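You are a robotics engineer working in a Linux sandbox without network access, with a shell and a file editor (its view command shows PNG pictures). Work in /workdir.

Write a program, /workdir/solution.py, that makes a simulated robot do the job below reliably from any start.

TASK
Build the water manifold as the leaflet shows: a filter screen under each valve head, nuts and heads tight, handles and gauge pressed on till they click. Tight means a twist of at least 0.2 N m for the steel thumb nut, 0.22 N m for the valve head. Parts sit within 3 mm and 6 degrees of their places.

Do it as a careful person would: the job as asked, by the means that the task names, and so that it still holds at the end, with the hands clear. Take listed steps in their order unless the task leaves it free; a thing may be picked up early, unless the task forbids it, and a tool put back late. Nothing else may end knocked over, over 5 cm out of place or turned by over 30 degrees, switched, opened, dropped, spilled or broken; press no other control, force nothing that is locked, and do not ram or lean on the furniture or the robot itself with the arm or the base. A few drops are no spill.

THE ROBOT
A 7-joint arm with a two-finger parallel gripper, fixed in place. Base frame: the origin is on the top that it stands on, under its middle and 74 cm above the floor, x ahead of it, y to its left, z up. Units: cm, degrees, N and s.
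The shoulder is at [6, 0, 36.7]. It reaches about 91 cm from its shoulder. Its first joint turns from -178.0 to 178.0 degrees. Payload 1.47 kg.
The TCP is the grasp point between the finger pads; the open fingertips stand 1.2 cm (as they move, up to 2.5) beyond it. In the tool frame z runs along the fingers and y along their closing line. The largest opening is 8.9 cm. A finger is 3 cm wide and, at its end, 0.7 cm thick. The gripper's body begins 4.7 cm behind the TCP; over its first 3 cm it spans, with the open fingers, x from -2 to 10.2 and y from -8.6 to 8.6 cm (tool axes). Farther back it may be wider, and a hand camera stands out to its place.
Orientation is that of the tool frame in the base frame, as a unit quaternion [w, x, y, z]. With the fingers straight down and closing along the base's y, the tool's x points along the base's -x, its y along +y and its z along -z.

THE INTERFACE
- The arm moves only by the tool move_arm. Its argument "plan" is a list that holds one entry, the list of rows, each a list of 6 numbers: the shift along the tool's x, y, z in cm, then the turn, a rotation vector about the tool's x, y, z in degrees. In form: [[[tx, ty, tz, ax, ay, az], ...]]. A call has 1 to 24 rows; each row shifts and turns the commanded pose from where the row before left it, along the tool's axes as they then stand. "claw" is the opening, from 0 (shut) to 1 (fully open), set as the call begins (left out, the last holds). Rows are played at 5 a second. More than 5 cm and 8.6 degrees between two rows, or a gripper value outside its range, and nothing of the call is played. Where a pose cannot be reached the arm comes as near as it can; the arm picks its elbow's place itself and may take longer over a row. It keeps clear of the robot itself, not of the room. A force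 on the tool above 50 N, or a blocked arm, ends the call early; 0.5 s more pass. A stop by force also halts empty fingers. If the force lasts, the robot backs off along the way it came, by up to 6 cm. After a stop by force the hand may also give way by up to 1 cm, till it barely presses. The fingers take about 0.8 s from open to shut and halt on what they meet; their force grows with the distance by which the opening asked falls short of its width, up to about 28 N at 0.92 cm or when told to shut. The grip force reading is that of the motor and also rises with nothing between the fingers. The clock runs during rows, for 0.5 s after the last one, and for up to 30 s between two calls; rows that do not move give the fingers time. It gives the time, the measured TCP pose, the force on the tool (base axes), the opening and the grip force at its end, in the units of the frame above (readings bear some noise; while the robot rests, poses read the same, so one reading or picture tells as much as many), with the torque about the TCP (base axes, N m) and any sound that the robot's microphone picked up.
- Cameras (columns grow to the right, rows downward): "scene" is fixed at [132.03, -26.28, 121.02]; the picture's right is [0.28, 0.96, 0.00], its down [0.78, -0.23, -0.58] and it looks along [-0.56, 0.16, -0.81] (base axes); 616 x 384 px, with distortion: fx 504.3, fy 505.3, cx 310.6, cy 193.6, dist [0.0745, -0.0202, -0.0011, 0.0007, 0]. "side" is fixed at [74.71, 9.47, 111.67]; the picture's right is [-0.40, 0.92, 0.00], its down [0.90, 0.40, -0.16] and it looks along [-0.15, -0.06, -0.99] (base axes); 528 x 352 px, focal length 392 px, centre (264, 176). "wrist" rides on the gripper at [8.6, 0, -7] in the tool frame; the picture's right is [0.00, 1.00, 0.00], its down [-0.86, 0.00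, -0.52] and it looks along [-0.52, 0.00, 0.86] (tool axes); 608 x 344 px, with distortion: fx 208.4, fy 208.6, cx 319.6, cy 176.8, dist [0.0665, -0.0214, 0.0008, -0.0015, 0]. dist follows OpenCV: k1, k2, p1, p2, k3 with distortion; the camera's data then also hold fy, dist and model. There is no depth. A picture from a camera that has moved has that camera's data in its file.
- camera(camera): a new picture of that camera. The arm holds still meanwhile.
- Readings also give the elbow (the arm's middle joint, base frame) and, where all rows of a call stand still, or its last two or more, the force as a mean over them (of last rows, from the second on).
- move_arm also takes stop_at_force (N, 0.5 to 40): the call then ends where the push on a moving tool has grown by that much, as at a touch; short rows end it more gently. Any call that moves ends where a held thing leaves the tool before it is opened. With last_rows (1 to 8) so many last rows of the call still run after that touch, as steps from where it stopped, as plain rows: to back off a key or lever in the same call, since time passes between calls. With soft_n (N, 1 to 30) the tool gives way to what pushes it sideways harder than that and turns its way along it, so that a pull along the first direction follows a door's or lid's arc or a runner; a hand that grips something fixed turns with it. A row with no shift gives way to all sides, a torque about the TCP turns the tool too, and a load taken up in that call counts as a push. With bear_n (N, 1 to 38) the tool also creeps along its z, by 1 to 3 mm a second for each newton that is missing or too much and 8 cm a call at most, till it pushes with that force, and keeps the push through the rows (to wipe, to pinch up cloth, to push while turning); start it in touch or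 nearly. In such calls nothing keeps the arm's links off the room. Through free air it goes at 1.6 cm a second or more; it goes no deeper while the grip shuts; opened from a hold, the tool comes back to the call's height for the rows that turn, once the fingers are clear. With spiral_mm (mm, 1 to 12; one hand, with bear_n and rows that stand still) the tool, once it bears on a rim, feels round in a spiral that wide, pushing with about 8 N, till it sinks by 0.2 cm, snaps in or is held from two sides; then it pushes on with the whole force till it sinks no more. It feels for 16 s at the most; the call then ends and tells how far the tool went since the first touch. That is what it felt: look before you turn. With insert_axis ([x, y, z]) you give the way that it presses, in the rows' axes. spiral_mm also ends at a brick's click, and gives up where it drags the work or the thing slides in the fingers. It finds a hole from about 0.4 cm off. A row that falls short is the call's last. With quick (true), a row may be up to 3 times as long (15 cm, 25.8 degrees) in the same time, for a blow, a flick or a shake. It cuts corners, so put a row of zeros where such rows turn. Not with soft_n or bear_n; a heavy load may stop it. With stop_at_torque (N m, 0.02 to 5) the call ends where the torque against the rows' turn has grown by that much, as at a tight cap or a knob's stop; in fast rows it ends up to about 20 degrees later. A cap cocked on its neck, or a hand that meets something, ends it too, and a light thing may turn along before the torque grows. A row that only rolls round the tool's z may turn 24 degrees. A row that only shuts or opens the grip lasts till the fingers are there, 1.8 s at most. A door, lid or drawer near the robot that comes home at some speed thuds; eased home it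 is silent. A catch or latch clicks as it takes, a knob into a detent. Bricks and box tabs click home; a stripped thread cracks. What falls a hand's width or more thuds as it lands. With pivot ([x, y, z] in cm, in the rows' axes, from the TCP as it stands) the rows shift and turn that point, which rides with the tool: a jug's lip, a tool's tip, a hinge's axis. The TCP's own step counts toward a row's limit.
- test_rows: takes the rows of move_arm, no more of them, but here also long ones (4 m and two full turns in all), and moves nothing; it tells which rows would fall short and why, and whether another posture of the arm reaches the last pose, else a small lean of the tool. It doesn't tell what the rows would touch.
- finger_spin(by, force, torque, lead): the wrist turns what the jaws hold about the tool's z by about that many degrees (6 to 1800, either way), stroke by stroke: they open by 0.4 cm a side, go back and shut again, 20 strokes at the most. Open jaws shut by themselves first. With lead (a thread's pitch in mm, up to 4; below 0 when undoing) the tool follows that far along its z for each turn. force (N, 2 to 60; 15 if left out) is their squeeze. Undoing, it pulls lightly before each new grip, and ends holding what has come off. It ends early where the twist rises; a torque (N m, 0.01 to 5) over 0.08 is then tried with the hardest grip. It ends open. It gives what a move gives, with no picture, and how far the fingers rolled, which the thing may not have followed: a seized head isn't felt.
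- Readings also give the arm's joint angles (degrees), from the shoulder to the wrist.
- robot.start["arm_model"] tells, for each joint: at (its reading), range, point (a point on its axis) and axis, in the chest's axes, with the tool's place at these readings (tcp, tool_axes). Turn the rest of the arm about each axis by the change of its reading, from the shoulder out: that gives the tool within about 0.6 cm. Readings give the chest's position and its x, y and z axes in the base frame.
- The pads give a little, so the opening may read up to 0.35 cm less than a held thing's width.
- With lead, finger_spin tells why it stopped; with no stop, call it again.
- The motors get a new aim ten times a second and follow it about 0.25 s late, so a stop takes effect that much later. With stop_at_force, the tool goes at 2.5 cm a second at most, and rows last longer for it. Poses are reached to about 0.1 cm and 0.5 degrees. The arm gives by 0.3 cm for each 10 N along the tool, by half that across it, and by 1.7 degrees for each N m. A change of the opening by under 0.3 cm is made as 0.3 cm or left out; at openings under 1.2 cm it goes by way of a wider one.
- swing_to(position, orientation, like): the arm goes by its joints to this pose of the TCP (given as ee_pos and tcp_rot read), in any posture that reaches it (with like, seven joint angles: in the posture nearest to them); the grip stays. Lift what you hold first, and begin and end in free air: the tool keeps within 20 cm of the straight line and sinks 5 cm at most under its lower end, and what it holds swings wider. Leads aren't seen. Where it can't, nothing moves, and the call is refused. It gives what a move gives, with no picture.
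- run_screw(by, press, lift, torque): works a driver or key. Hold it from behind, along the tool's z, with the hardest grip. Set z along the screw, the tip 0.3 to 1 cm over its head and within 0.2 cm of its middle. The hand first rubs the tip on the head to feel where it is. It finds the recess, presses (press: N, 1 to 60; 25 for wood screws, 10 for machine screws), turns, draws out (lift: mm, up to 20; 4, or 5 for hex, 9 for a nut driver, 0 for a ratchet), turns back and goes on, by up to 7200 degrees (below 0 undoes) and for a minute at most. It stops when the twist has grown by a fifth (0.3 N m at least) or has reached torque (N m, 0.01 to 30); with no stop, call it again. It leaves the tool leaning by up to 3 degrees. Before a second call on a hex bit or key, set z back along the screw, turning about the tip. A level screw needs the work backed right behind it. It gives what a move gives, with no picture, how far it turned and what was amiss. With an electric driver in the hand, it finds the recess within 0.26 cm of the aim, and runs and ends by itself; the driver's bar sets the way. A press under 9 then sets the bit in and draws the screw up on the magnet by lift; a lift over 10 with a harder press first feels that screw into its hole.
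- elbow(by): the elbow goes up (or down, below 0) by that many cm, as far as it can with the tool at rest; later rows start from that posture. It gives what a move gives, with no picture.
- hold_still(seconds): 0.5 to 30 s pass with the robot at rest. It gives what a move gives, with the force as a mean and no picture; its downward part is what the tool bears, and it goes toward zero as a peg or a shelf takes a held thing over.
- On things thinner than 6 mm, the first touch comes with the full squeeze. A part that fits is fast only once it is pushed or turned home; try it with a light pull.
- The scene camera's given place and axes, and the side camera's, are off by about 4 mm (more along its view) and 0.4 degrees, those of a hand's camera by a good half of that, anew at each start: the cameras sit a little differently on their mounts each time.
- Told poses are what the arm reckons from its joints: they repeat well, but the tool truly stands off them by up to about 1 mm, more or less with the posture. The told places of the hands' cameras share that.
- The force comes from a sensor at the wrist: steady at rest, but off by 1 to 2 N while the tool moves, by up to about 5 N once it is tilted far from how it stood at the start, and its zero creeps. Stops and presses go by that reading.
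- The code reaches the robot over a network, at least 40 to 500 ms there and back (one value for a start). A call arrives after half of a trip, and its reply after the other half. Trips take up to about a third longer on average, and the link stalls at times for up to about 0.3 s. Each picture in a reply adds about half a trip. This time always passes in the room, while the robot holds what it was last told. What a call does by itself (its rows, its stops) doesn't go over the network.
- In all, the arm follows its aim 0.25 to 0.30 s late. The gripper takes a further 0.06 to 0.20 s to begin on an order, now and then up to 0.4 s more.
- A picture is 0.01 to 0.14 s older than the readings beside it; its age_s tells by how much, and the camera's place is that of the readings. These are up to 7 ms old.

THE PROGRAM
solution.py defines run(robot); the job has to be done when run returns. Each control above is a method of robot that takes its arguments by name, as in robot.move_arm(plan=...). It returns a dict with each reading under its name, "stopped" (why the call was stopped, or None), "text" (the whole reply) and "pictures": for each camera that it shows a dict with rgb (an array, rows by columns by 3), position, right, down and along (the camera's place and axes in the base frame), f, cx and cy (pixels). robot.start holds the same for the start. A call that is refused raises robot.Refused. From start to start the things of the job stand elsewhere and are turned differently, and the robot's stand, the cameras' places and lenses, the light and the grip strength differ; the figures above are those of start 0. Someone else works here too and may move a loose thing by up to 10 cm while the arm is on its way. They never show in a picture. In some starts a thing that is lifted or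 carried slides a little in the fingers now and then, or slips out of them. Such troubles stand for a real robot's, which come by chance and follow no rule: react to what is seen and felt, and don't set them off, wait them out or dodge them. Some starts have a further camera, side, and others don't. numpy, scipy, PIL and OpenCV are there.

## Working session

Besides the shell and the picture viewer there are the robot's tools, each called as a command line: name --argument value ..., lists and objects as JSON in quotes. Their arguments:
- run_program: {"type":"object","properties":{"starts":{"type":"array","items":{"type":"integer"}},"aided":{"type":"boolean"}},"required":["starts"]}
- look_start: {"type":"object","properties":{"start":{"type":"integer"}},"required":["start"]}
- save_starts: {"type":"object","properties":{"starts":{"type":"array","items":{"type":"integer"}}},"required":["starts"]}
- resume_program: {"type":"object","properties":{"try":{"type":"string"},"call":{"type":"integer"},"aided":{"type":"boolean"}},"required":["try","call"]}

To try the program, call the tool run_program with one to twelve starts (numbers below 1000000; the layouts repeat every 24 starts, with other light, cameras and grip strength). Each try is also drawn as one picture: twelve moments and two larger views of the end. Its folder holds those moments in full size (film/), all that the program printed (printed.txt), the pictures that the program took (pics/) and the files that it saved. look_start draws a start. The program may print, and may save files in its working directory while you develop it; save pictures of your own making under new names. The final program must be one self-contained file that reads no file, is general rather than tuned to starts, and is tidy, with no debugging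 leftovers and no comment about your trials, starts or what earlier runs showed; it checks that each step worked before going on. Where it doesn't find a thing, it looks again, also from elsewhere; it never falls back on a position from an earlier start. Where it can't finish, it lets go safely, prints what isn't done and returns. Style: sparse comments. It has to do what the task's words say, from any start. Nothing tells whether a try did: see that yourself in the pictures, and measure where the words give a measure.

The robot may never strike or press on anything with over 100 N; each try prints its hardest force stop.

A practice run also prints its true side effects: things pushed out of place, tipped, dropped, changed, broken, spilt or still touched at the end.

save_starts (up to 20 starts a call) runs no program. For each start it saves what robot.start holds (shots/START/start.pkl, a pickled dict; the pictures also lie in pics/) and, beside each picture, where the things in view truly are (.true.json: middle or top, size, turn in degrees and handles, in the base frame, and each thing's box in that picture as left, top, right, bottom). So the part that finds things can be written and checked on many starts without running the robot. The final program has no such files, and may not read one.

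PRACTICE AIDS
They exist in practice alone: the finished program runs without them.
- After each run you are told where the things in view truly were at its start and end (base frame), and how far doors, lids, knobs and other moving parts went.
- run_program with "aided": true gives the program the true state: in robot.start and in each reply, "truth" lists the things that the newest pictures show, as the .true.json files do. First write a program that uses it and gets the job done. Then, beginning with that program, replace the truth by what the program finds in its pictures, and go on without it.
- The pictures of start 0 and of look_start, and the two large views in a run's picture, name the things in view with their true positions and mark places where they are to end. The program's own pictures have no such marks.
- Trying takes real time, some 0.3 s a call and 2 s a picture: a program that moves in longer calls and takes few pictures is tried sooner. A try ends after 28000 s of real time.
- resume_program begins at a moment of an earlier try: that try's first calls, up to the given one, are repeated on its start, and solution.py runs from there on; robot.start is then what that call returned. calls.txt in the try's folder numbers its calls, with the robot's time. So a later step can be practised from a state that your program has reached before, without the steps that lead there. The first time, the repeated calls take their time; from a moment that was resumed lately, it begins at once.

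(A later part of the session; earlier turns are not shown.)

```bash
cd /workdir && cat src/p45_detect.py src/p4_arm.py
```

```text
# ---------------------------------------------------------------- finding the loose parts

LIKELY, SURE = 0.22, 0.48  # shares of an outline that lie on edges in the pictures
Match = collections.namedtuple("Match", "merit support kind pose")
NOTHING = Match(0, 0, None, None)
merit = operator.attrgetter("merit")
DOUBT = {"steel": 0.3, "white": 0.35, "brown": 0.3}


def paint_match(colours, paint):
    """How well log colours, taken relative to the mat's, agree with a paint: 0 to 1."""
    r, g, b = np.moveaxis(colours, -1, 0)
    if paint == "red":
        return ramp(r - g - np.maximum(g - b, 0), 0.25, 0.5)
    if paint == "blue":
        return ramp(b - r, 0.6, 0.85)
    if paint == "brass":
        return ramp(g - b, 0.14, 0.3)
    if paint == "brown":
        return ramp(r - g, 0.09, 0.15) * ramp(g - r, -0.45, -0.3)
    if paint == "black":
        return ramp(-g, 0.5, 0.9) * ramp(b - g, -0.2, -0.05)
    if paint == "hole":
        return ramp(-g, 0.3, 0.9)
    pale = ramp(b - r, 0.1, 0.2) * ramp(r - b, -0.85, -0.6)
    if paint == "mesh":
        return ramp(0.3 * pale - g, 0.15, 0.5) * ramp(b - g, -0.2, -0.05)
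    if paint == "steel":
        return np.maximum(pale, 0.6 * ramp(-g, 0.2, 0.7) * ramp(b - g, -0.2, -0.05)) * ramp(g, -1.6, -1.2)
    return pale * (ramp(g, -0.45, -0.2) if paint == "white" else ramp(g, -1.4, -1))


class Sighting:
    """A view, with those of its pixels set aside that known things explain."""

    def __init__(self, view, scene):
        self.view, self.colours = view, mat_colours(view, scene.bench)
        self.free = view.clear.copy()
        self.wooden = np.ones_like(self.free)
        coarse = level_grid(np.arange(0.5, view.size[0], 2), np.arange(0.5, view.size[1], 2), 0)[..., :2]
        beneath = apply(inverse(scene.bench), view.on_level(coarse, 0))[:, 1].reshape(coarse.shape[:2])
        self.wooden[cv2.resize(beneath, view.size) < TABLE_EDGE + 0.25] = 0
        for shape, T in scene.furniture() + scene.bodies():
            self.explain(shape, T)

    def explain(self, shape, T):
        covered = np.zeros_like(self.free)
        for solid in shape.solids:
            self.view.fill(covered, apply(T, solid.corners), 1 if solid is BRACKET.solids[0] else 2)
        covered = cv2.dilate(covered, np.ones((5, 5), np.uint8))
        self.wooden[covered > 0] = 0
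        self.free[covered > 1] = 0

    def evidence(self, points, paints):
        """For each paint: how well the pixels at these points match it, and whether they can tell."""
        pixels = self.view.project(points)
        colours, free, wooden = (sample(image, pixels) for image in (self.colours, self.free, self.wooden))
        return [(paint_match(colours, p), free if p in ("red", "blue", "brass", "hole") else free * wooden)
                for p in paints]

    def worth(self, point, radius):
        """How much this view tells about a place."""
        pixels = self.view.project(point + level_grid(*[np.linspace(-0.6, 0.6, 5) * radius] * 2, 0))
        steep = unit(self.view.eye - point)[2]
        return sample(self.free, pixels).mean() * ramp(steep, 0.4, 0.7) / np.linalg.norm(self.view.eye - point)


def likely_spots(sightings, scene, kind):
    """Places where the kind's paint shows in most views, the likeliest first."""
    grid = apply(scene.bench, level_grid(np.arange(-70, 64, 0.5), np.arange(TABLE_EDGE - 1, 36, 0.5), 0))
    grid[..., 2] = scene.ground(grid)
    heat = 0
    for rise in (1.3, min(np.ptp(kind.shape.corners[:, 2]), 4)):
        total, weight = 0, 0.3
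        for sighting in sightings:
            (match, telling), = sighting.evidence(grid + rise * Z, [kind.paint])
            share = telling * np.minimum(30 / np.linalg.norm(sighting.view.eye - grid, axis=2), 1.2) ** 4
            total, weight = total + share * match, weight + share
        heat = np.maximum(heat, (total / weight) ** 2)
    blur = min(kind.shape.radius, 5) * 0.7
    heat = ndimage.gaussian_filter(heat, blur) - 0.7 * ndimage.gaussian_filter(heat, 2.5 * blur)
    peaks = (heat == ndimage.maximum_filter(heat, int(3 * blur) | 1)) & (heat > 0.02)
    return grid[peaks][np.argsort(-heat[peaks])]


class Patch:
    """The best views of one place, laid flat on a level through it, to match painted outlines against."""

    def __init__(self, sightings, kind, spot, span):
        self.shape, self.centre = kind.shape, spot + 1.2 * Z
        self.step = np.clip(self.shape.radius / 12, 0.14, 0.4)
        self.half = int((self.shape.radius + 2) / self.step)
        self.span = int(span / self.step)
        self.paints = list(dict.fromkeys(s.colour for s in self.shape.solids))
        marks = self.step * np.arange(-self.half - self.span, self.half + self.span + 1)
        worth = [s.worth(self.centre, self.shape.radius) for s in sightings]
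        self.sightings = [sightings[i] for i in np.argsort(worth)[:-5:-1] if worth[i] > 0.3 * max(worth)]
        self.views, self.maps = [s.view for s in self.sightings], []
        doubts = [DOUBT.get(p, 0.5) for p in self.paints] + [0]
        for sighting in self.sightings:
            found = sighting.evidence(self.centre + level_grid(marks, marks, 0), self.paints + [kind.paint])
            layers = [(match - doubt) * telling for (match, telling), doubt in zip(found, doubts)]
            self.maps.append(np.float32(np.dstack(layers) * unit(sighting.view.eye - self.centre)[2]))

    def template(self, eye, T):
        canvas = np.zeros((2 * self.half + 1, 2 * self.half + 1, len(self.paints) + 1), np.float32)
        layers = np.eye(canvas.shape[2])
        facing = np.sign((eye - T[:3, 3]) @ T[:3, 2])
        hulls = []
        for solid in sorted(self.shape.solids, key=lambda s: (s.corners[:, 2] * facing).max()):
            rays = apply(T, solid.corners) - eye
            flat = (eye + rays * (self.centre[2] - eye[2]) / rays[:, 2:] - T[:3, 3])[:, :2]
            hulls.append((cv2.convexHull(np.int32((flat / self.step + self.half) * 8 + 0.5)), solid.colour))
        cv2.polylines(canvas, [h for h, _ in hulls], True, -0.5 * layers[-1], 5, shift=3)
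        for hull, paint in hulls:
            cv2.fillConvexPoly(canvas, hull, layers[self.paints.index(paint)] * (1 + 3 * (paint == "hole")), shift=3)
        return canvas

    def scores(self, T):
        """The area that the pose explains, less the area that speaks against it, for each level shift."""
        total = sum(cv2.matchTemplate(m, self.template(v.eye, T), cv2.TM_CCORR) for v, m in zip(self.views, self.maps))
        return total * self.step ** 2 / len(self.views)

    def best_shift(self, T):
        _, score, _, cell = cv2.minMaxLoc(self.scores(T))
        return score, shifted(T, np.r_[(np.array(cell) - self.span) * self.step, 0])

    def score(self, T):
        cell = (T[:2, 3] - self.centre[:2]) / self.step + self.span
        return sample(self.scores(T), cell[None, None]).item()


def holes_shown(sightings, shape, T):
    """Above 0 where the holes that should be in sight look dark, below 0 where they don't."""
    holes = np.array([s.corners.mean(0) for s in shape.solids if s.colour == "hole"]).reshape(-1, 3)
    total = 0
    for sighting in sightings if len(holes) else ():
        eye = apply(inverse(T), sighting.view.eye)
        (dark, telling), = sighting.evidence(apply(T, holes)[None], ["hole"])
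        total += np.sum((dark - 0.4) * telling * ~shape.hides(eye, holes)) * ramp(abs(unit(eye)[2]), 0.3, 0.6)
    return np.clip(total / len(sightings), -0.4, 0.4)


def recognise(sightings, scene, kind, spot, guesses=()):
    """The likeliest pose of a part of this kind near a spot."""
    shape = kind.shape
    for span in ([shape.radius, 1.6] if kind.long else [shape.radius]):
        patch = Patch(sightings, kind, spot, span)
        if not patch.views:
            return NOTHING
        levels = np.unique(scene.ground(spot + level_grid(*[np.linspace(-1, 1, 3) * min(shape.radius + 0.5, 4)] * 2, 0)))
        trials = [patch.best_shift(pose((*spot[:2], level - (shape.corners @ R[2]).min()), R))
                  for R in kind.rests for level in levels]
        trials.sort(key=lambda t: -t[0])
        spot = np.r_[trials[0][1][:2, 3], spot[2]]
    others = scene.near(spot, shape.radius + 3)

    def rated(T, odds):
        edges = support(patch.views, shape, T, others)
        afloat = scene.gap(apply(T, shape.cloud))
        odds *= np.exp(2 * holes_shown(patch.sightings, shape, T)) / (1 + (afloat / 0.6) ** 2)
        return Match(odds * patch.score(T) * edges ** 3, edges, kind, T)

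    def settled(T):
        level = fit(patch.views, shape, functools.partial(nudged, T), [0.6, 0.6, 0.2, 1e-3, 1e-3, 0.4], others,
                    reaches=(3, 2, 1.5))
        free = refit(patch.views, shape, level, others, reaches=(2.5, 1.5, 1.2))
        return max(rated(level, 1.25), rated(free, 1), key=merit)

    best, begun = max([NOTHING, *map(settled, guesses)], key=merit), []
    for score, T in trials:
        alike = [S for S in begun if np.allclose(S[2], T[2], atol=0.01)]
        sure = best.support > SURE
        if score <= 0.3 * trials[0][0] or len(begun) >= (5 if sure or best.support < LIKELY else 12):
            break
        if len(alike) < (2 if sure else 8) and all(angle(T[:3, 2], S[:3, 2]) > 30 for S in alike):
            begun.append(T)
            best = max(best, settled(T), key=merit)
    tilt = 8 if kind.long else 18
    for axis, degrees in ((Y, tilt), (Y, -tilt), (X, tilt), (X, -tilt), (Z, 1.4 * tilt)):
        if best.support > LIKELY and (best.support < SURE or len(levels) > 1):
            best = max(best, settled(best.pose @ pose(rotation=turn(axis, degrees))), key=merit)
    return best


def find_missing(views, scene, families=FAMILIES, least=LIKELY, tries=8):
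    """Adds to the scene those parts that it lacks and the views show."""
    families = [f for f in families if any(len(scene.of(k)) < k.count for k in f)]
    sightings = [Sighting(v, scene) for v in views if families]
    for family in families:
        tried = {}
        while wanted := [k for k in family if len(scene.of(k)) < k.count]:
            best = NOTHING
            for spot in likely_spots(sightings, scene, wanted[0])[:tries]:
                if tuple(spot) not in tried:
                    tried[tuple(spot)] = [recognise(sightings, scene, k, spot) for k in wanted]
                best = max(best, *(m for m in tried[tuple(spot)] if m.kind in wanted), NOTHING, key=merit)
                if best.support > SURE:
                    break
            if best.support < least:
                break
            scene.things.append(Thing(best.kind, best.pose))
            scene.things[-1].info = best.merit, best.support, []  #DEV
            for sighting in sightings:
                sighting.explain(best.kind.shape, best.pose)
            tried = {s: m for s, m in tried.items() if length(s - best.pose[:3, 3]) > 3 * best.kind.shape.radius}


# ---------------------------------------------------------------- the arm

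class Kinematics:
    """Forward and inverse kinematics, for many postures at once."""

    def __init__(self, start):
        model = start["arm_model"]
        chest = pose(start["chest position"], np.array(start["chest axes"]).T)
        self.at = np.array(model["at"])
        self.points = apply(chest, model["point"])
        self.axes = unit(np.array(model["axis"]) @ chest[:3, :3].T)
        axes = np.array(model["tool_axes"])
        self.tool = chest @ pose(model["tcp"], frame(axes[2], axes[0]))
        self.low, self.high = (np.array(model["range"]) + (7, -7)).T
        self.low[3] = 33  # short of a straight elbow

    def forward(self, joints):
        """Tool poses, and a point on each joint's axis with that axis."""
        change = np.radians(np.atleast_2d(joints) - self.at)
        n = len(change)
        turns = Rotation.from_rotvec((change[..., None] * self.axes).reshape(-1, 3)).as_matrix()
        turns = turns.reshape(n, 7, 3, 3)
        R, t = np.broadcast_to(np.eye(3), (n, 3, 3)), np.zeros((n, 3))
        points, axes = [], []
        for i in range(7):
            points.append(R @ self.points[i] + t)
            axes.append(R @ self.axes[i])
            R = R @ turns[:, i]
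            t = points[-1] - R @ self.points[i]
        T = np.tile(np.eye(4), (n, 1, 1))
        T[:, :3, :3], T[:, :3, 3] = R, t
        return T @ self.tool, np.stack(points, 1), np.stack(axes, 1)

    def solve(self, targets, seeds, swivel=0.05, rounds=25, leeway=0):
        """Postures near the seeds that reach the targets, and which of them are usable."""
        targets = np.asarray(targets).reshape(-1, 4, 4)
        q = np.array(np.broadcast_to(seeds, (len(targets), 7)), float)
        freedom = np.array([1, 1, swivel, 1, 1, 1, 1])
        miss = np.ones(len(q))
        for _ in range(rounds):
            busy = np.flatnonzero(miss > 0.02)
            if not len(busy):
                break
            T, points, axes = self.forward(q[busy])
            error = np.c_[targets[busy, :3, 3] - T[:, :3, 3],
                          20 * rotvec(targets[busy, :3, :3] @ T[:, :3, :3].transpose(0, 2, 1))]
            miss[busy] = np.linalg.norm(error, axis=1)
            Jt = np.concatenate([np.cross(axes, T[:, None, :3, 3] - points), 20 * axes], 2) * freedom[:, None]
            damping = (0.05 + 0.3 * miss[busy])[:, None, None] * np.eye(6)
            step = Jt @ np.linalg.solve(Jt.transpose(0, 2, 1) @ Jt + damping, error[..., None])
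            step = np.degrees(step[..., 0]) * freedom
            q[busy] += step / np.maximum(1, np.abs(step).max(1, keepdims=True) / 30)
            q[:, 3] = np.maximum(q[:, 3], self.low[3] - 4)
        return q, (miss < 0.1) & ((q >= self.low - leeway) & (q <= self.high + leeway)).all(1)

    def postures(self, targets, swivel=0):
        """Elbow-up postures for these tool poses, and which of them are usable."""
        targets = np.asarray(targets).reshape(-1, 4, 4)
        wrist = targets[:, :3, 3] - 24 * targets[:, :3, 2] - SHOULDER
        bearing = np.degrees(np.arctan2(wrist[:, 1], wrist[:, 0]))
        R = targets[:, :3, :3]
        yaw = np.degrees(np.arctan2(R[:, 1, 0] + R[:, 0, 1], R[:, 0, 0] - R[:, 1, 1]))
        seeds = np.tile([0.0, 30, swivel, 105, 0, 45, 0], (len(targets), 1))
        seeds[:, 0], seeds[:, 6] = bearing - 0.7 * swivel, wrap(bearing - yaw)
        q = self.solve(targets, seeds)[0]
        q[:, [4, 6]] = wrap(q[:, [4, 6]])
        return self.solve(targets, q, rounds=5)

    def links(self, joints):
        """Centres and radii of balls that cover the arm from the shoulder to the wrist."""
        _, points, axes = self.forward(joints)
        shoulder, elbow, wrist = points[:, 1], points[:, 3], points[:, 5]
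        upper, hinge, fore, across = axes[:, 2], axes[:, 3], axes[:, 4], axes[:, 5]
        balls = [(shoulder, 6.5), (shoulder + 8 * axes[:, 1], 6), (shoulder + 10 * upper + 5 * axes[:, 1], 6),
                 (shoulder + 18 * upper, 6), (elbow + 4 * hinge - 4 * upper, 6), (elbow, 6), (elbow - 8 * hinge, 6),
                 (wrist - 26 * fore - 6 * hinge, 6.5), (wrist - 26 * fore, 5.5), (wrist - 19 * fore, 5.5),
                 (wrist - 12 * fore - 4 * across, 5.5), (wrist - 6 * fore - 8 * across, 4.5),
                 (wrist - 8 * across, 5), (wrist - 3 * across, 5), (wrist + 2 * across, 5.5)]
        return np.stack([b[0] for b in balls], 1), np.array([b[1] for b in balls])


class Thing:
    """A part, and where it is taken to be."""

    def __init__(self, kind, T):
        self.kind, self.pose, self.fitted = kind, T, False
        self.failures = self.turned = 0
        self.missed = []  # tool poses of grips that failed


class Scene:
    """What stands in the room, and how far the robot keeps from it."""

    def __init__(self):
        self.bench = self.bracket = self.leaflet = None
        self.things, self.last_seen = [], {}

    def of(self, kind):
        return [t for t in self.things if t.kind is kind]

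    def loose(self, kind):
        return [t for t in self.of(kind) if not t.fitted]

    def forget(self, thing):
        self.things.remove(thing)
        self.last_seen[thing.kind] = thing.pose[:3, 3]

    def furniture(self):
        return [(STAND, np.eye(4)), (LEAFLET_STAND, self.leaflet)]

    def settled(self, kind, T):
        """The pose made exact where the part stands upright on level ground."""
        if kind in (CLAMPS, SCREENS) and T[2, 2] < 0:
            T = T @ pose(rotation=turn(X, 180))
        corners = kind.shape.corners
        level = self.ground(T[None, :3, 3])[0] - corners[:, 2].min()
        if abs(T[2, 3] - level) > 0.35 or abs(T[2, 0]) * kind.shape.radius > 0.4 or T[2, 2] < 0.985:
            return T
        return flat_pose(*T[:2, 3], level, heading(T[:3, 0]))

    def bodies(self, skip=()):
        things = [(t.kind.shape, t.pose) for t in self.things if t not in skip]
        return things + ([(BRACKET, self.bracket)] if self.bracket is not None else [])

    def near(self, point, reach, skip=()):
        return [(shape, T) for shape, T in self.bodies(skip) if length(T[:3, 3] - point) < shape.radius + reach]

    def assembly(self, point):
        """The bracket and what is fitted to it, as far as they lie near a point, in the bracket's frame."""
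        bodies = [(BRACKET, self.bracket)] + [(t.kind.shape, t.pose) for t in self.things if t.fitted]
        return Shape(*(s.at(inverse(self.bracket) @ T) for shape, T in bodies for s in shape.solids
                       if not s.smooth or length(apply(T, s.corners) - point).min() < 9))

    def move_bracket(self, T):
        for thing in self.things:
            if thing.fitted:
                thing.pose = T @ inverse(self.bracket) @ thing.pose
        self.bracket = T

    def ground(self, points):
        """The height of the table, the mat or the bracket's plate under these points."""
        height = np.zeros(points.shape[:-1])
        for solid, T in ((BENCH.solids[1], self.bench), (BRACKET.solids[0], self.bracket)):
            local, low, high = apply(inverse(T), points), solid.corners.min(0), solid.corners.max(0)
            height[((local > low) & (local < high))[..., :2].all(-1)] = high[2]
        return height

    def furniture_gaps(self, points):
        gaps = [STAND.gap(points) - 0.8]
        gaps.append(points[..., 2] - 12 if self.bench is None else BENCH.gap(apply(inverse(self.bench), points)))
        if self.leaflet is not None:
            gaps.append(LEAFLET_STAND.gap(apply(inverse(self.leaflet), points)) - 0.8)
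        return np.min(gaps, 0)

    def gap(self, points, skip=()):
        """The least distance of these points from anything."""
        points = points.reshape(-1, 3)
        least = self.furniture_gaps(points).min()
        points = points[points[:, 2] < 16]
        for shape, T in self.bodies(skip):
            near = points[np.linalg.norm(points - T[:3, 3], axis=1) < shape.radius + 3]
            if len(near):
                least = min(least, shape.gap(apply(inverse(T), near)).min())
        return least

    def cloud(self, centre, skip=()):
        """Points on the things round a place."""
        points = np.vstack([apply(T, shape.cloud) for shape, T in self.bodies(skip)])
        return points[np.linalg.norm(points - centre, axis=1) < 16]

    def hand_gap(self, tool, opening, cloud):
        """The hand's least distance from a cloud of points and, but for its fingertips, from the furniture."""
        shape, points = hand_model(round(opening, 1))
        local = apply(inverse(tool), cloud)
        local = local[(local[:, 2] < 4) & ((np.abs(local[:, 0]) < 3) | (local[:, 2] < -3))]
        least = self.furniture_gaps(apply(tool, points[points[:, 2] < 0])).min() - 0.3
        return min(least, shape.gap(local).min()) if len(local) else least

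    def arm_gaps(self, centres, radii):
        """For each posture's balls, their least distance from the parts' height, the robot's stand and the leaflet."""
        gaps = centres[..., 2] - 9
        gaps[:, 4:] = np.minimum(gaps[:, 4:], STAND.gap(centres[:, 4:]))
        if self.leaflet is not None:
            gaps = np.minimum(gaps, leaflet_distance(apply(inverse(self.leaflet), centres)))
        return (gaps - radii).min(-1)


def leaflet_distance(points):
    slope = unit([0, 15.1, 26.5])
    nearest = np.clip(points[..., :1], -21.1, 21.1) * X + np.clip(points @ slope, 0, 30.5)[..., None] * slope
    return np.linalg.norm(points - nearest, axis=-1)


def row_between(A, B):
    step = inverse(A) @ B
    return [float(v) for v in np.r_[step[:3, 3], np.degrees(rotvec(step[:3, :3]))]]


def straight(A, B, step=4.5, degrees=8.0):
    """Evenly spaced poses after A, up to B."""
    twist = twist_between(A, B)
    n = int(np.ceil(max(distance(A, B) / step, np.degrees(np.linalg.norm(twist[3:])) / degrees, 1)))
    return [nudged(A, twist * (i + 1) / n) for i in range(n)]


def a_row_apart(poses):
    """The numbers of as few of these close-set poses as rows can join."""
    picks = [0]
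    for i in range(1, len(poses) - 1):
        row = np.array(row_between(poses[picks[-1]], poses[i + 1]))
        if length(row[:3]) > 4.9 or length(row[3:]) > 8.5:
            picks.append(i)
    return picks + [len(poses) - 1]


STILL = [0.0] * 6
WIDEST = 8.87


class Arm:
    """Moves the arm and keeps its latest readings."""

    def __init__(self, robot, scene):
        self.robot, self.scene = robot, scene
        self.kin = Kinematics(robot.start)
        self.load, self.clicks = None, 0
        self.read(robot.start)

    def read(self, reply):
        w, x, y, z = reply["tcp_rot"]
        self.tool = pose(reply["ee_pos"], Rotation.from_quat([x, y, z, w]).as_matrix())
        self.joints = np.array(reply["joint angles"])
        self.opening = reply["finger_gap"]
        self.force = np.array(reply["force"])
        self.clicks += any(word in reply["text"].partition("heard")[2] for word in ("snap", "click"))
        self.stopped = reply["stopped"] or ""
        self.reply = reply  #DEV
        return reply

    def play(self, rows, opening=None, **options):
        if opening is not None:
            options["claw"] = float(np.clip(opening / WIDEST, 0, 1))
        return self.read(self.robot.move_arm(plan=[rows], **options))

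    def grip(self, opening):
        self.play([STILL] * 3, opening)

    def follow(self, poses, **options):
        """Goes through the poses; tells whether nothing stopped it."""
        poses = list(poses)
        while poses:
            poses = straight(self.tool, poses[0], 4.95, 8.5) + poses[1:]
            leg, poses = poses[:23], poses[23:]
            self.play([row_between(a, b) for a, b in zip([self.tool] + leg, leg)] + [STILL], **options)
            options.pop("opening", None)
            if self.stopped or not self.is_at(leg[-1], 1.2, 4):
                return False
        return True

    def is_at(self, T, cm, degrees):
        return distance(self.tool, T) < cm and np.linalg.norm(twist_between(self.tool, T)[3:]) < np.radians(degrees)

    def line(self, target, step=3.0, **options):
        return self.follow(straight(self.tool, target, step), **options)

    def swing(self, joints):
        """Tells whether the robot took the order."""
        T = self.kin.forward(joints)[0][0]
        x, y, z, w = Rotation.from_matrix(T[:3, :3]).as_quat()
        try:
            self.read(self.robot.swing_to(position=T[:3, 3].tolist(), orientation=[w, x, y, z], like=joints.tolist()))
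        except self.robot.Refused:
            note('     swing refused', self.joints, joints.round())  #DEV
            return False
        if not self.stopped:
            self.play([STILL])
        return True

    def room(self, joints, opening):
        """The least distance of arm, hand and load from the scene, over these postures."""
        points, skip = hand_model(round(opening, 1))[1], ()
        if self.load:
            thing, hold = self.load
            points, skip = np.vstack([points, apply(hold, thing.kind.shape.wire(2.0))]), (thing,)
        points = apply_each(self.kin.forward(joints)[0], points)
        return min(self.scene.gap(points, skip), self.scene.arm_gaps(*self.kin.links(joints)).min())

    def raised(self, joints, height):
        """A posture with the tool that much higher, drawn toward mid-reach."""
        T = self.kin.forward(joints)[0][0]
        out = (T[:3, 3] - SHOULDER) * (1, 1, 0)
        reach = np.linalg.norm(out)
        pull = np.clip(np.clip(reach, 36, 62) - reach, -0.6 * height, 0.6 * height)
        q, usable = self.kin.solve(shifted(T, height * Z + pull * unit(out)), joints, leeway=5)
        return q[0] if usable[0] else self.raised(joints, height - 4) if height > 4 else joints

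    def route(self, start, goal, opening):
        """Postures along a free way from start to goal."""
        need = min(2.0, self.room(start, opening) - 0.2, self.room(goal, opening) - 0.2)
        middle = (start + goal) / 2
        lifts = ((0, 0), (0, 5), (5, 0), (6, 6), (12, 12), (20, 20), (30, 30))
        detours = [[]] + [[np.r_[middle[0], 10, 0, 105, q[4:6], middle[6]]] for q in (middle, np.r_[[0] * 5, 65])]
        best, most = None, min(0.8, 0.7 * need)
        for detour, (rise, fall) in itertools.product(detours, lifts):
            stops = [start, self.raised(start, rise), *detour, self.raised(goal, fall), goal]
            path = np.vstack([np.linspace(a, b, int(np.abs(b - a).max()) + 2) for a, b in zip(stops, stops[1:])])
            room = self.room(path[::2], opening)
            if room >= need:
                return path
            if room > most:
                best, most = path, room
        return best

    def drift(self, postures):
        """How far the links would stray from these postures if led by rows, and the room they would have."""
        led = [self.joints]
        for T in self.kin.forward(postures)[0]:
            led.append(self.kin.solve(T, led[-1], swivel=1, rounds=5)[0][0])
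        centres, radii = self.kin.links(np.array(led[1:]))
        return length(centres - self.kin.links(postures)[0]).max(1), self.scene.arm_gaps(centres, radii)

    def travel(self, goal, opening=None):
        """Goes by a free way to a posture: by rows, or by a swing where rows would let the elbow stray."""
        path = self.route(self.joints, goal, max(self.opening, opening or 0))
        if path is None:
            return False
        path = path[a_row_apart(self.kin.forward(path)[0])]
        tools, gaps = self.kin.forward(path)[0], self.scene.arm_gaps(*self.kin.links(path))
        done = 1
        while done < len(path):
            stray, room = self.drift(path[done:])
            steady = np.cumprod((stray < 8) & (room > np.minimum(gaps[done:] - 0.7, 7))).sum()
            end = min(done + (steady or 3), len(path))
            if steady or not self.swing(path[end - 1]):
                if not steady and room[:3].min() < min(1, gaps[done - 1] - 0.2):
                    return False
                self.follow(tools[done:end], opening=opening)
                opening = None
            if self.stopped or not self.is_at(tools[end - 1], 1.2, 4):
                say('travel fails', self, done, end, len(path), self.reply['text'].split('\n')[9][:90], self.joints, path[end - 1].round())  #DEV
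                if "blocked" in self.stopped:
                    here = np.argmin([distance(self.tool, T) for T in tools[:end]])
                    self.follow(tools[:max(here, 1)][:-3:-1])
                return False
            done = end
        if opening is not None and abs(opening - self.opening) > 0.3:
            self.grip(opening)
        return True
```

```bash
cd /workdir && cat src/p5_look.py src/p6_grasp.py
```

```text
# ---------------------------------------------------------------- looking

def joint_time(a, b):
    """About the seconds that the arm takes between postures."""
    return (np.abs(a - b) / np.array([25, 25, 40, 35, 43, 43, 43])).max(-1)


def awkwardness(joints):
    elbow, twist, bend, roll = joints[:, 3:].T
    near_limits = ramp(np.abs(roll), 135, 170) + 1.5 * ramp(-elbow, -55, -33) + ramp(-bend, 68, 88)
    return np.abs(twist) / 70 + near_limits + 0.4 * ramp(-np.abs(bend), -18, -5)


def downward(yaw):
    return turn(Z, yaw) @ frame(-Z, X)


def in_sight(view, shape, T, others):
    sight = view.eye - T[:3, 3]
    if length(sight) > 36 or unit(sight)[2] < 0.55 or not view.shows(view.project(T[:3, 3])):
        return False
    whole = shape.visible_edges(apply(inverse(T), view.eye), 1.5 / view.scale(T[:3, 3]))[0]
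    return len(outline(view, shape, T, others)[0]) > 0.65 * len(whole)


class Eyes:
    """Takes pictures and keeps the scene up to date."""

    def __init__(self, robot, arm, scene):
        self.robot, self.arm, self.scene = robot, arm, scene
        self.mount_error = np.eye(4)

    def snap(self):
        reply = self.robot.camera(camera="wrist")
        view = View(reply["pictures"]["wrist"], self.arm.tool, self.arm.opening)
        view.pose = view.told @ self.mount_error
        keep_view(self, view, reply)  #DEV
        return view

    def go_to_any(self, tools, costs):
        joints, usable = self.arm.kin.postures(tools)
        costs = np.asarray(costs) + joint_time(joints, self.arm.joints) + 1.5 * awkwardness(joints)
        opening = None if self.arm.load else WIDEST
        free = (i for i in np.argsort(costs) if usable[i] and self.arm.room(joints[i], WIDEST) > 2.2)
        return any(self.arm.travel(joints[i], opening) for i in itertools.islice(free, 4))

    def look_at(self, point, reach, slant=0, side=None, skip=()):
        """A picture from about this far and this slant, if wanted from a given side; none if out of reach."""
        tools, costs = [], []
        around = point + level_grid([-1, 1], [-1, 1], 0).reshape(-1, 3)
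        bodies = [(shape, inverse(T)) for shape, T in self.scene.near(point, 12, skip) + self.scene.furniture()]
        for lean, bearing in [(0, 0), *itertools.product((15, 30, 45), range(0, 360, 45))]:
            tilt = turn(turn(Z, bearing) @ Y, lean)
            eye = point + reach * tilt @ Z
            hidden = np.any([shape.hides(apply(back, eye), apply(back, around)) for shape, back in bodies], 0).mean()
            aside = 0 if side is None else abs(wrap(bearing - side)) / 30 if lean else 4
            for back, yaw in itertools.product((0, 5, 11), range(0, 360, 30)):
                tools.append(pose(eye + back * tilt @ Z, tilt @ downward(yaw)) @ inverse(CAMERA_MOUNT))
                costs.append(abs(lean - slant) / 8 + angle(tools[-1][:3, 2], -Z) / 40 + aside + back / 3 + 8 * hidden)
        return [self.snap()] if self.go_to_any(tools, costs) else []

    def search_bracket(self, views):
        """The bracket's rough pose, from these views or else from new ones, and the views."""
        bracket = spot_bracket(views)
        for bearing in (-45, 0, 45, 90, -90):
            if bracket is not None:
                break
            place = SHOULDER + turn(Z, bearing) @ [45, 0, 0]
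            if self.go_to_any([pose(place, downward(bearing + a)) for a in (-90, 0, 90)], 0):
                views = [View(self.robot.camera(camera="scene")["pictures"]["scene"]), self.snap()] + views[:3]
                bracket = spot_bracket(views[:2])
        if bracket is None:
            raise Hopeless("the bracket is nowhere to be seen")
        return bracket, views

    def circle_bracket(self, far_views):
        """Views of the bracket from above with the hand turned different ways; finds the leaflet on the way."""
        scene, views = self.scene, []
        bearing, way = heading(scene.bracket[:3, 3] - SHOULDER), np.copysign(1, -self.arm.joints[6])
        for height, yaw in ((34, 120), (17, 90), (17, 0), (17, -90)):
            if len(views) < 2:
                scene.leaflet = find_leaflet(far_views + views, scene.bench)
            tools = [pose(apply(scene.bracket, (0, -y, height + up)), downward(bearing + way * yaw))
                     for y in (2, 7, 12) for up in (0, 5, 10)]
            if self.go_to_any(tools, 3 * np.arange(len(tools))):
                views.append(self.snap())
        return views

    def survey(self):
        """Finds the bracket, calibrates the hand camera on it and looks for the parts."""
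        arm, scene = self.arm, self.scene
        arm.line(shifted(arm.tool, max(0, 35 - arm.tool[2, 3]) * Z), 4.5)
        at_start = [View(p) for name, p in self.robot.start["pictures"].items() if name != "wrist"]
        for at_hand in (at_start, [], []):
            scene.bracket, far_views = self.search_bracket(at_hand)
            scene.bench = scene.bracket
            views = self.circle_bracket(far_views)
            if len(views) > 2:
                self.mount_error, bracket = calibrate(views, place_bracket(views[:2], [scene.bracket]))
                note('calibrated', [round(support([v], BRACKET, bracket, scene.furniture()), 2) for v in views])  #DEV
                if all(support([v], BRACKET, bracket, scene.furniture()) > 0.3 for v in views):
                    break
        else:
            raise Hopeless("the bracket can't be seen well from above")
        scene.bench = scene.bracket = bracket
        scene.leaflet = find_leaflet(far_views + views, bracket)
        views += self.sweep(27)
        scene.leaflet = trace_leaflet(views, [scene.leaflet @ pose((x, y, 0)) for x in (-3, 0, 3) for y in (-1, 0, 1)])
        find_missing(views, scene)

    def sweep(self, reach, slant=0):
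        places = ((20, 8), (38, 2), (42, -14), (20, -18), (0, -20), (-20, -18), (-38, -12), (-38, 6), (-18, 10))
        return [v for x, y in places for v in self.look_at(apply(self.scene.bench, (x, y, 6)), reach - 4, slant)]

    def review(self, views):
        """Forgets the loose things that these views fail to show where they were."""
        scene = self.scene
        for thing in [t for t in scene.things if not t.fitted]:
            shape, T = thing.kind.shape, thing.pose
            others = scene.near(T[:3, 3], shape.radius + 10, (thing,)) + scene.furniture()
            seeing = [v for v in views if in_sight(v, shape, T, others)]
            if seeing and support(seeing, shape, T, others) < 0.1:
                note('   forget', thing.kind.name, T[:3, 3], support(seeing, shape, T, others))  #DEV
                scene.forget(thing)

    def inspect(self, thing):
        """Looks closely at a thing and corrects its kind and pose; tells whether it is there."""
        scene, point = self.scene, thing.pose[:3, 3]
        family = next(f for f in FAMILIES if thing.kind in f)
        reach = 23 if thing.kind.long else 17
        views = self.look_at(point, reach, 15, skip=(thing,))
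        if not views:
            thing.failures += 1
            raise Trouble(f"the {thing.kind.name} can't be looked at")
        side = heading(views[0].eye - point)
        best = NOTHING
        for turns in ((150,), (-90, 70)):
            for by in turns:
                views += self.look_at(point, reach, 33, side + by, (thing,))
            scene.things.remove(thing)
            self.review(views)
            sightings = [Sighting(v, scene) for v in views]
            spot = np.r_[point[:2], scene.ground(point[None])]
            kinds = [k for k in family if len(scene.of(k)) < k.count or not all(t.fitted for t in scene.of(k))]
            best = max((recognise(sightings, scene, k, spot, [thing.pose] * (k is thing.kind)) for k in kinds), key=merit)
            scene.things.append(thing)
            if best.support > SURE - 0.05 or best.support < 0.12:
                break
        note('   inspect', thing.kind.name, len(views), best.merit, best.support, best.kind and best.kind.name, best.kind and versus(best.pose))  #DEV
        if best.support < LIKELY:
            scene.forget(thing)
            find_missing(views, scene, [family], LIKELY + 0.08, 4)
            return False
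        thing.kind, thing.pose = best.kind, scene.settled(best.kind, best.pose)
        find_missing(views, scene, least=SURE - 0.08, tries=2)
        return True

    def search(self, kind, effort):
        """Looks for a part of this kind: first round where one was last seen, then everywhere."""
        scene = self.scene
        family = next(f for f in FAMILIES if kind in f)
        note('   search', kind.name, effort)  #DEV
        if effort == 0 and kind in scene.last_seen:
            centre = scene.last_seen[kind] * (1, 1, 0) + 5 * Z
            views = [v for side in (0, 120, 240) for v in self.look_at(centre + turn(Z, side) @ (6, 0, 0), 23, 15, side)]
        else:
            views = self.sweep(24 + 4 * (effort % 3), 15 * (effort % 2))
            views += [v for x in (-8, 8) for v in self.look_at(apply(scene.bracket, (x, 0, 12)), 17)]
        self.review(views)
        find_missing(views, scene, [family])
        for spot in likely_spots([Sighting(v, scene) for v in views], scene, kind)[:2 + effort]:
            if scene.loose(kind):
                break
            closer = [v for side in (0, 180) for v in self.look_at(spot + 1.5 * Z, 17, 20, side + 60 * effort)]
            find_missing(closer, scene, [family], tries=3)

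    def locate(self, kind, seat):
        """A loose part of this kind, freshly seen from close by; one that lies at the seat comes first."""
        efforts = iter(range(4))
        for _ in range(12):
            if not self.scene.loose(kind):
                if (effort := next(efforts, None)) is None:
                    break
                self.search(kind, effort)
                continue
            thing = min(self.scene.loose(kind),
                        key=lambda t: (length(t.pose[:3, 3] - seat) > 3.5, t.failures, distance(t.pose, self.arm.tool)))
            if self.inspect(thing) and thing.kind is kind:
                return thing
        raise Hopeless(f"no {kind.name} is to be found")

    def recheck(self, thing):
        """The thing's pose as seen from here, if it is still in its place."""
        view, shape = self.snap(), thing.kind.shape
        others = self.scene.near(thing.pose[:3, 3], shape.radius + 8, (thing,))
        slack = [0.3, 0.3, 0.02 if thing.kind.long else 1e-4]
        T = fit([view], shape, sliding(thing.pose), slack, others)
        note('   recheck', twist_between(thing.pose, T)[:3], support([view], shape, T, others), versus(T))  #DEV
        if support([view], shape, T, others) < LIKELY:
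            raise Trouble(f"the {thing.kind.name} isn't where it was")
        return T

    def measure_hold(self, view):
        """Corrects the load's pose in the fingers where the view shows that it has slid."""
        arm = self.arm
        thing, hold = arm.load
        shape, expected = thing.kind.shape, arm.tool @ hold
        marks = edge_support(view, shape, expected)

        def slid(start, x):
            across, along, pitch = start + x
            return arm.tool @ nudged(hold, np.array([across, 0, along, 0, pitch, 0]))

        def gain(T):
            found = edge_support(view, shape, T)
            return (found.sum() - marks.sum()) / max(len(found), len(marks), 1)

        starts = [(0, 0, 0), *itertools.product((-0.6, 0, 0.6), (-0.4, 0.4, 1), [0]), (0, 0, -0.2), (0, 0, 0.2)]
        fits = [fit([view], shape, functools.partial(slid, start), [0.4, 0.4, 0.1]) for start in starts]
        best = max(fits, key=lambda T: gain(T) + 0.06 * (T is fits[0]))
        pixels = length(view.project(apply(best, shape.corners)) - view.project(apply(expected, shape.corners)))
        slip = twist_between(hold, inverse(arm.tool) @ best)  #DEV
        note('   hold', gain(best) > 0.08 and pixels.mean() > 1.6, 'slip', slip[[0, 2]], np.degrees(slip[4]), 'sup', marks.mean(), gain(best), 'px', pixels.mean(), 'true', versus(arm.tool @ hold, arm.tool))  #DEV
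        if gain(best) > 0.08 and pixels.mean() > 1.6:
            arm.load = thing, inverse(arm.tool) @ best

    def align(self, view, point, others):
        """The bracket's pose as this view shows it round a point."""
        scene = self.scene
        shape = scene.assembly(point)
        T = fit([view], shape, functools.partial(nudged, scene.bracket), [0.3, 0.3, 0.1, 1e-4, 1e-4, 0.004], others)
        note('   align', twist_between(scene.bracket, T)[:3], support([view], shape, T, others))  #DEV
        if support([view], shape, T, others) < LIKELY:
            raise Displaced("the bracket isn't where it was")
        return T

    def refind_bracket(self):
        """Looks for the bracket, with what is fitted to it, round its former place."""
        scene = self.scene
        centre = apply(scene.bracket, MAT_TOP * Z)
        views = [v for side in (0, 120, 240) for v in self.look_at(centre + 8 * Z, 24, 15, side)]
        shape = scene.assembly(centre + 30 * Z)
        bare = Scene()
        bare.bench, bare.leaflet = scene.bench, scene.leaflet
        marks = Shape(*(s for s in shape.solids if s.colour in ("steel", "black", "brass")))
        patch = Patch([Sighting(v, bare) for v in views], Kind("bracket", marks, 1, "pale", []), centre, 14)
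        if patch.views:
            turned = (scene.bracket @ flat_pose(0, 0, 0, yaw) for yaw in range(-80, 81, 4))
            rough = max(map(patch.best_shift, turned), key=operator.itemgetter(0))[1]
            scene.move_bracket(place_bracket(views, [scene.bracket, rough], shape))

    def confirm(self, thing, seat):
        """Checks in a picture that a part sits in its seat; returns its pose as seen from here."""
        scene, kind, view = self.scene, thing.kind, self.snap()
        place = seat @ pose(np.clip(thing.pose[2, 3], kind.home, kind.entered) * Z)
        seen = self.align(view, thing.pose[:3, 3], [(kind.shape, scene.bracket @ place)])
        others = scene.near(thing.pose[:3, 3], kind.shape.radius + 8, (thing,))
        fits = [fit([view], kind.shape, sliding(seen @ place @ flat_pose(0, 0, 0, yaw)), [0.3, 0.3, 0.2], others)
                for yaw in ((0, 20, 40) if kind is HEADS else (0,))]
        share, T = max(((support([view], kind.shape, T, others), T) for T in fits), key=lambda pair: pair[0])
        note('   confirm', share, (inverse(seen @ seat) @ T)[:3, 3], heading((inverse(seen @ seat) @ T)[:3, 0]), versus(T))  #DEV
        if share < 0.25 or not sits(kind, inverse(seen @ seat) @ T):
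            raise Trouble(f"the {kind.name} doesn't sit in its place")
        thing.pose = scene.bracket @ inverse(seen) @ T
        return T


def sits(kind, T):
    """Whether a pose, taken in its seat's frame, is that of a seated part."""
    upright = abs(T[2, 2]) if kind in (CLAMPS, SCREENS) else T[2, 2]
    askew = wrap(heading(T[:3, 0]), 180 if kind is CLAMPS else 360) if kind.long else 0
    return (length(T[:2, 3]) < 0.3 and kind.home - 0.3 < T[2, 3] < kind.entered + 0.3
            and upright > np.cos(np.radians(6)) and abs(askew) < 5)


# ---------------------------------------------------------------- choosing grips and places

ABOVE = 5.0
STEEP = -np.cos(np.radians(69))
PITCHES = np.arange(-180, 180, 7.5)
YAWS = range(0, 360, 15)
SPARE_OPENING = {2.4: 0, 1.6: 0.3, 1.0: 1.2, 0.6: 3}  # cm beyond the part's width: cost
Grasp = collections.namedtuple("Grasp", "cost tool hold opening joints goal")
Placing = collections.namedtuple("Placing", "cost pose joints")
Goal = collections.namedtuple("Goal", "poses costs final")


def fingertips(*openings):
    return np.array([(x, side * (gap / 2 + y), tip_depth(gap))
                     for gap in openings for x in (-1.5, -0.5, 0.5, 1.5) for side in (-1, 1) for y in (0, 0.7)])


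@functools.lru_cache(None)
def pad_grips(kind):
    """Tool poses in the part's frame that close along its y, a row for each pitch, and how poor each hold is."""
    low, high = kind.band
    tip = tip_depth(kind.width)
    offsets = list(itertools.product(np.linspace(-1.5, 1.5, 13), np.arange(-0.4, 1.3, 0.1)))
    grips = np.array([[pose((low + high) / 2 * Z, turn(Y, pitch) @ downward(0)) @ pose((across, 0, depth - tip))
                       for across, depth in offsets] for pitch in PITCHES])
    band = apply_each(np.linalg.inv(grips), np.outer(np.linspace(low, high, 20), Z))
    cover = ramp(np.minimum(1.5 - np.abs(band[..., 0]), tip - band[..., 2]), 0, 0.15).mean(-1)
    costs = 4 * (1 - cover) ** 1.5 + np.abs(offsets) @ (0.4, 0.1)
    return grips, np.where(cover * (high - low) > 0.45, costs, np.inf)


def stances(thing, exact):
    """Ways to set the jaws: (the part's pose once they have shut, the grip's place on the part, cost)."""
    T, kind = thing.pose, thing.kind
    if kind.long:
        slides = {0: 0, 2: 0.5, 4.5: 1.5} if kind is CLAMPS else {0: 0, 1: 2.5, 2: 6}
        turns = [(0, 0)] if exact else [(0, roll) for roll in (0, -8, 8, -16, 16)]
        if kind is CLAMPS and not exact:
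            turns += itertools.product((-45, -32, -18, 18, 32, 45), (-8, 0, 8))
        return [(nudged(T @ pose(way * x * X), np.r_[[0] * 5, np.radians(yaw)]) @ pose(-way * x * X),
                 pose(way * x * X, turn(X, roll) @ turn(Z, spin)), cost + (roll / 11) ** 2 + abs(yaw) / 10)
                for yaw, roll in turns for spin in (0, 180)
                for x, cost in slides.items() for way in ((1, -1) if x else (1,))]
    level = heading(T[2, :2]) if abs(T[2, 2]) < 0.98 else 0
    ends = [T, T @ pose(rotation=turn(Z, level) @ turn(Y, 180) @ turn(Z, -level))] if kind is SCREENS else [T]
    on_corners = kind is HEADS and T[2, 2] > 0.98
    return [(end, flat_pose(0, 0, 0, level + spin), on_corners * abs(wrap(spin, 60)) / 6)
            for end in ends for spin in YAWS]


def span_between_jaws(thing, tool):
    """The opening at which the jaws would first touch the part; a clamp bar may lie askew between them."""
    sine = min(abs(tool[:3, 1] @ thing.pose[:3, 0]), 0.9) * thing.kind.long
    return (thing.kind.width + 3.1 * sine) / np.sqrt(1 - sine ** 2)


def likeness(tools, tool):
    """Near 1 for tool poses whose fingers stand like those of the given one, else near 0."""
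    sines = [length(np.cross(tools[:, :3, i], tool[:3, i])) for i in (1, 2)]
    return np.exp(-length(tools[:, :3, 3] - tool[:3, 3]) / 2 - 3 * sines[0] - sines[1])


def tightness(gap):
    return np.where(gap < 0.08, np.inf, 4 * np.maximum(0, 0.8 - gap) ** 2 + 0.3 * np.maximum(0, 2 - gap))


def grazing(gaps):
    return np.where(gaps > 0.1, 1.3 * ramp(-gaps, -0.3, -0.1), np.inf)


class Planner:
    """Chooses how to take a part so that it can also be put where it has to go."""

    def __init__(self, arm, scene):
        self.arm, self.kin, self.scene = arm, arm.kin, scene

    def postures_above(self, tools):
        """Postures a little above these tool poses, and their costs; infinite where either is out of reach."""
        joints, usable = self.kin.postures(tools)
        above, reached = self.kin.solve(pose(ABOVE * Z) @ tools, joints, rounds=8)
        costs = awkwardness(joints) + 2 * ramp(tools[:, 2, 2], -1, 0) + 2 * ramp(tools[:, 2, 2], -0.58, STEEP)
        costs += ramp(-tools[:, 2, 0], 0.1, 0.6)  # the camera comes low
        costs += tightness(np.minimum(*(self.scene.arm_gaps(*self.kin.links(q)) for q in (joints, above))) - 0.7)
        return above, np.where(usable & reached & (np.abs(above - joints).max(1) < 30), costs, np.inf)

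    def crowding(self, tool, opening, cloud):
        return tightness(min(self.scene.hand_gap(shifted(tool, up * Z), opening, cloud) for up in (0, 1.5, ABOVE)))

    def placing(self, thing, hold, goal, start):
        """The best of the goal's poses for a part that is held so; None if none will do."""
        kind = thing.kind
        spin = np.eye(4) if kind.long else flat_pose(0, 0, 0, -90 - heading(hold[1, :2]))
        poses = goal.poses @ spin
        tools = poses @ inverse(hold)
        joints, costs = self.postures_above(tools)
        costs += goal.costs + joint_time(joints, start) / 5
        if goal.final and kind.thread:
            costs += np.abs(joints[:, 6] + 50) / 25
        best = None
        for i in np.argsort(costs):
            if costs[i] >= (best.cost if best else np.inf):
                break
            cloud = self.scene.cloud(poses[i, :3, 3], (thing,))
            cost = costs[i] + self.crowding(tools[i], kind.width + 1.4, cloud)
            if cost < (best.cost if best else np.inf):
                best = Placing(cost, poses[i], joints[i])
        return best

    def seat_goal(self, kind, seat):
        yaws = YAWS if not kind.long else (0, 180) if kind is CLAMPS else (0,)
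        height = kind.rim - 0.35 if kind is SCREENS else kind.entered
        return Goal(np.array([seat @ flat_pose(0, 0, height, yaw) for yaw in yaws]), 0, True)

    def free_spots(self, thing):
        """Bare places on the mat that the arm reaches with ease."""
        spots = level_grid(np.arange(MAT_SPAN[0] + 5, MAT_SPAN[1] - 4.9, 1.5),
                           np.arange(MAT_SPAN[2] + 5, MAT_SPAN[3] - 3.9, 1.5), MAT_TOP).reshape(-1, 3)
        inset, exposed = MAT_SPAN[1] - np.abs(spots[:, 0]), ramp(TABLE_EDGE - spots[:, 1], -20, -8)
        spots = apply(self.scene.bench, spots)
        bodies = self.scene.bodies((thing,)) + [(LEAFLET_STAND, self.scene.leaflet)]
        room = np.min([shape.gap(apply(inverse(T), spots + 0.4 * Z)) for shape, T in bodies], 0)
        room = np.minimum(room, inset + 2) - thing.kind.shape.radius
        reach = length((spots - SHOULDER)[:, :2])
        costs = (12 * ramp(-room, -6, 0) ** 2 + 10 * ramp(np.abs(reach - 50), 8, 22) ** 2
                 + length(spots - thing.pose[:3, 3]) / 40 + 1.5 * exposed + 50 * (room < 0.5))
        chosen = []
        for i in np.argsort(costs)[:150]:
            if all(length(spots[i] - spot) > 7 for spot in chosen) and costs[i] < costs.min() + 4:
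                chosen.append(spots[i])
        return chosen[:2]

    def rest_goal(self, thing, tilt, cost):
        """Poses on the bare mat with the part's axis tilted so far."""
        shape = thing.kind.shape
        poses = np.array([pose(spot - (shape.corners @ R[2]).min() * Z, R)
                          for spot in self.free_spots(thing) for R in resting([tilt], YAWS)])
        costs = [cost + tightness(self.scene.gap(apply(T, shape.cloud) + 0.8 * Z, (thing,))) for T in poses]
        return Goal(poses, np.array(costs) + (self.raising_costs(thing, poses) if abs(tilt) > 45 else 0), False)

    def raising_costs(self, thing, poses):
        """How hard it would be to stand the part up from each of these lying poses."""
        costs = []
        for lean, camera in ((55, Z), (35, -Z)):
            ways = [turn(np.cross(Z, T[:3, 2]), lean) @ -Z for T in poses]
            tools = np.array([pose(T[:3, 3] - 2.5 * way + 0.5 * Z, frame(way, camera)) for T, way in zip(poses, ways)])
            costs.append([cost if np.isinf(cost) else
                          cost + self.crowding(tool, thing.kind.width + 1.6, self.scene.cloud(tool[:3, 3], (thing,)))
                          for tool, cost in zip(tools, self.postures_above(tools)[1])])
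        return np.minimum(np.min(costs, 0), 10)

    def grasp(self, thing, goal):
        """The best grasp with which the part can be brought to one of the goal's poses; None if there is none."""
        kind = thing.kind
        grips, poor = pad_grips(kind)
        tips = apply_each(grips, fingertips(kind.width, kind.width + 1.6))
        if goal.final:
            poor = np.where(tips[..., 2].min(-1) >= kind.floor, poor, np.inf)
        else:
            poor = poor + grazing(apply(goal.poses[0], tips)[..., 2].min(-1) - MAT_TOP)
        poor = np.where((goal.poses[0] @ grips)[..., 2, 2] < STEEP, poor, np.inf)
        if goal.final and kind.thread:
            poor = np.where((PITCHES == 0)[:, None] & (np.abs(grips[..., 0, 3]) < 0.01), poor, np.inf)
        options, on_bench = [], inverse(self.scene.bench)
        for T, place, cost in stances(thing, goal.final):
            for row in np.flatnonzero(((T @ place @ grips[:, 0])[:, 2, 2] < STEEP) & np.isfinite(poor).any(1)):
                cells = np.flatnonzero(np.isfinite(poor[row]))
                costs = poor[row, cells] + grazing(BENCH.gap(apply(on_bench @ T @ place, tips[row, cells])).min(-1))
                if np.isfinite(costs.min()):
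                    grip = place @ grips[row, cells[costs.argmin()]]
                    options.append((cost + costs.min(), T @ grip, inverse(grip)))
        return self.best_grasp(thing, goal, *map(np.array, zip(*options))) if options else None

    def best_grasp(self, thing, goal, costs, tools, holds):
        joints, awkward = self.postures_above(tools)
        costs = costs + awkward + 4 * np.abs(tools[:, 2, 1]) + 5 * sum(likeness(tools, T) for T in thing.missed)
        cloud = self.scene.cloud(thing.pose[:3, 3], (thing,))
        picks = []
        for i in np.argsort(costs):
            if np.isinf(costs[i]) or len(picks) >= 60:
                break
            span = span_between_jaws(thing, tools[i])
            openings = ((min(span + spare, WIDEST), cost) for spare, cost in SPARE_OPENING.items())
            cost, opening = min((cost + self.crowding(tools[i], gap, cloud), gap) for gap, cost in openings)
            if span > thing.kind.width + 0.5:
                cost += tightness(self.scene.gap(apply(tools[i] @ holds[i], thing.kind.shape.cloud) + Z, (thing,)))
            if np.isfinite(cost):
                picks.append(Grasp(costs[i] + cost, tools[i], holds[i], opening, joints[i], goal))
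        placed = ((pick, self.placing(thing, pick.hold, goal, pick.joints)) for pick in sorted(picks, key=cost_of))
        whole = (pick._replace(cost=pick.cost + placing.cost) for pick, placing in placed if placing)
        return min(itertools.islice(whole, 8), key=cost_of, default=None)

    def plan(self, thing, seat):
        """A grasp that takes the part to its seat, or else to a better pose on the mat."""
        grasp = self.grasp(thing, self.seat_goal(thing.kind, seat))
        detours = [(0, 5)] if thing.kind.long else [(0, 5), (12, 7), (-12, 7), (90, 11), (-90, 11), (112, 14), (-112, 14)]
        for tilt, cost in detours:
            if (grasp is None or grasp.cost > cost + 4) and (thing.kind is not GAUGES or abs(tilt) > 45):
                other = self.grasp(thing, self.rest_goal(thing, tilt, cost))
                grasp = min(filter(None, (grasp, other)), key=cost_of, default=None)
        if grasp is None:
            raise Trouble(f"the {thing.kind.name} can't be gripped where it lies")
        return grasp


cost_of = operator.attrgetter("cost")
```

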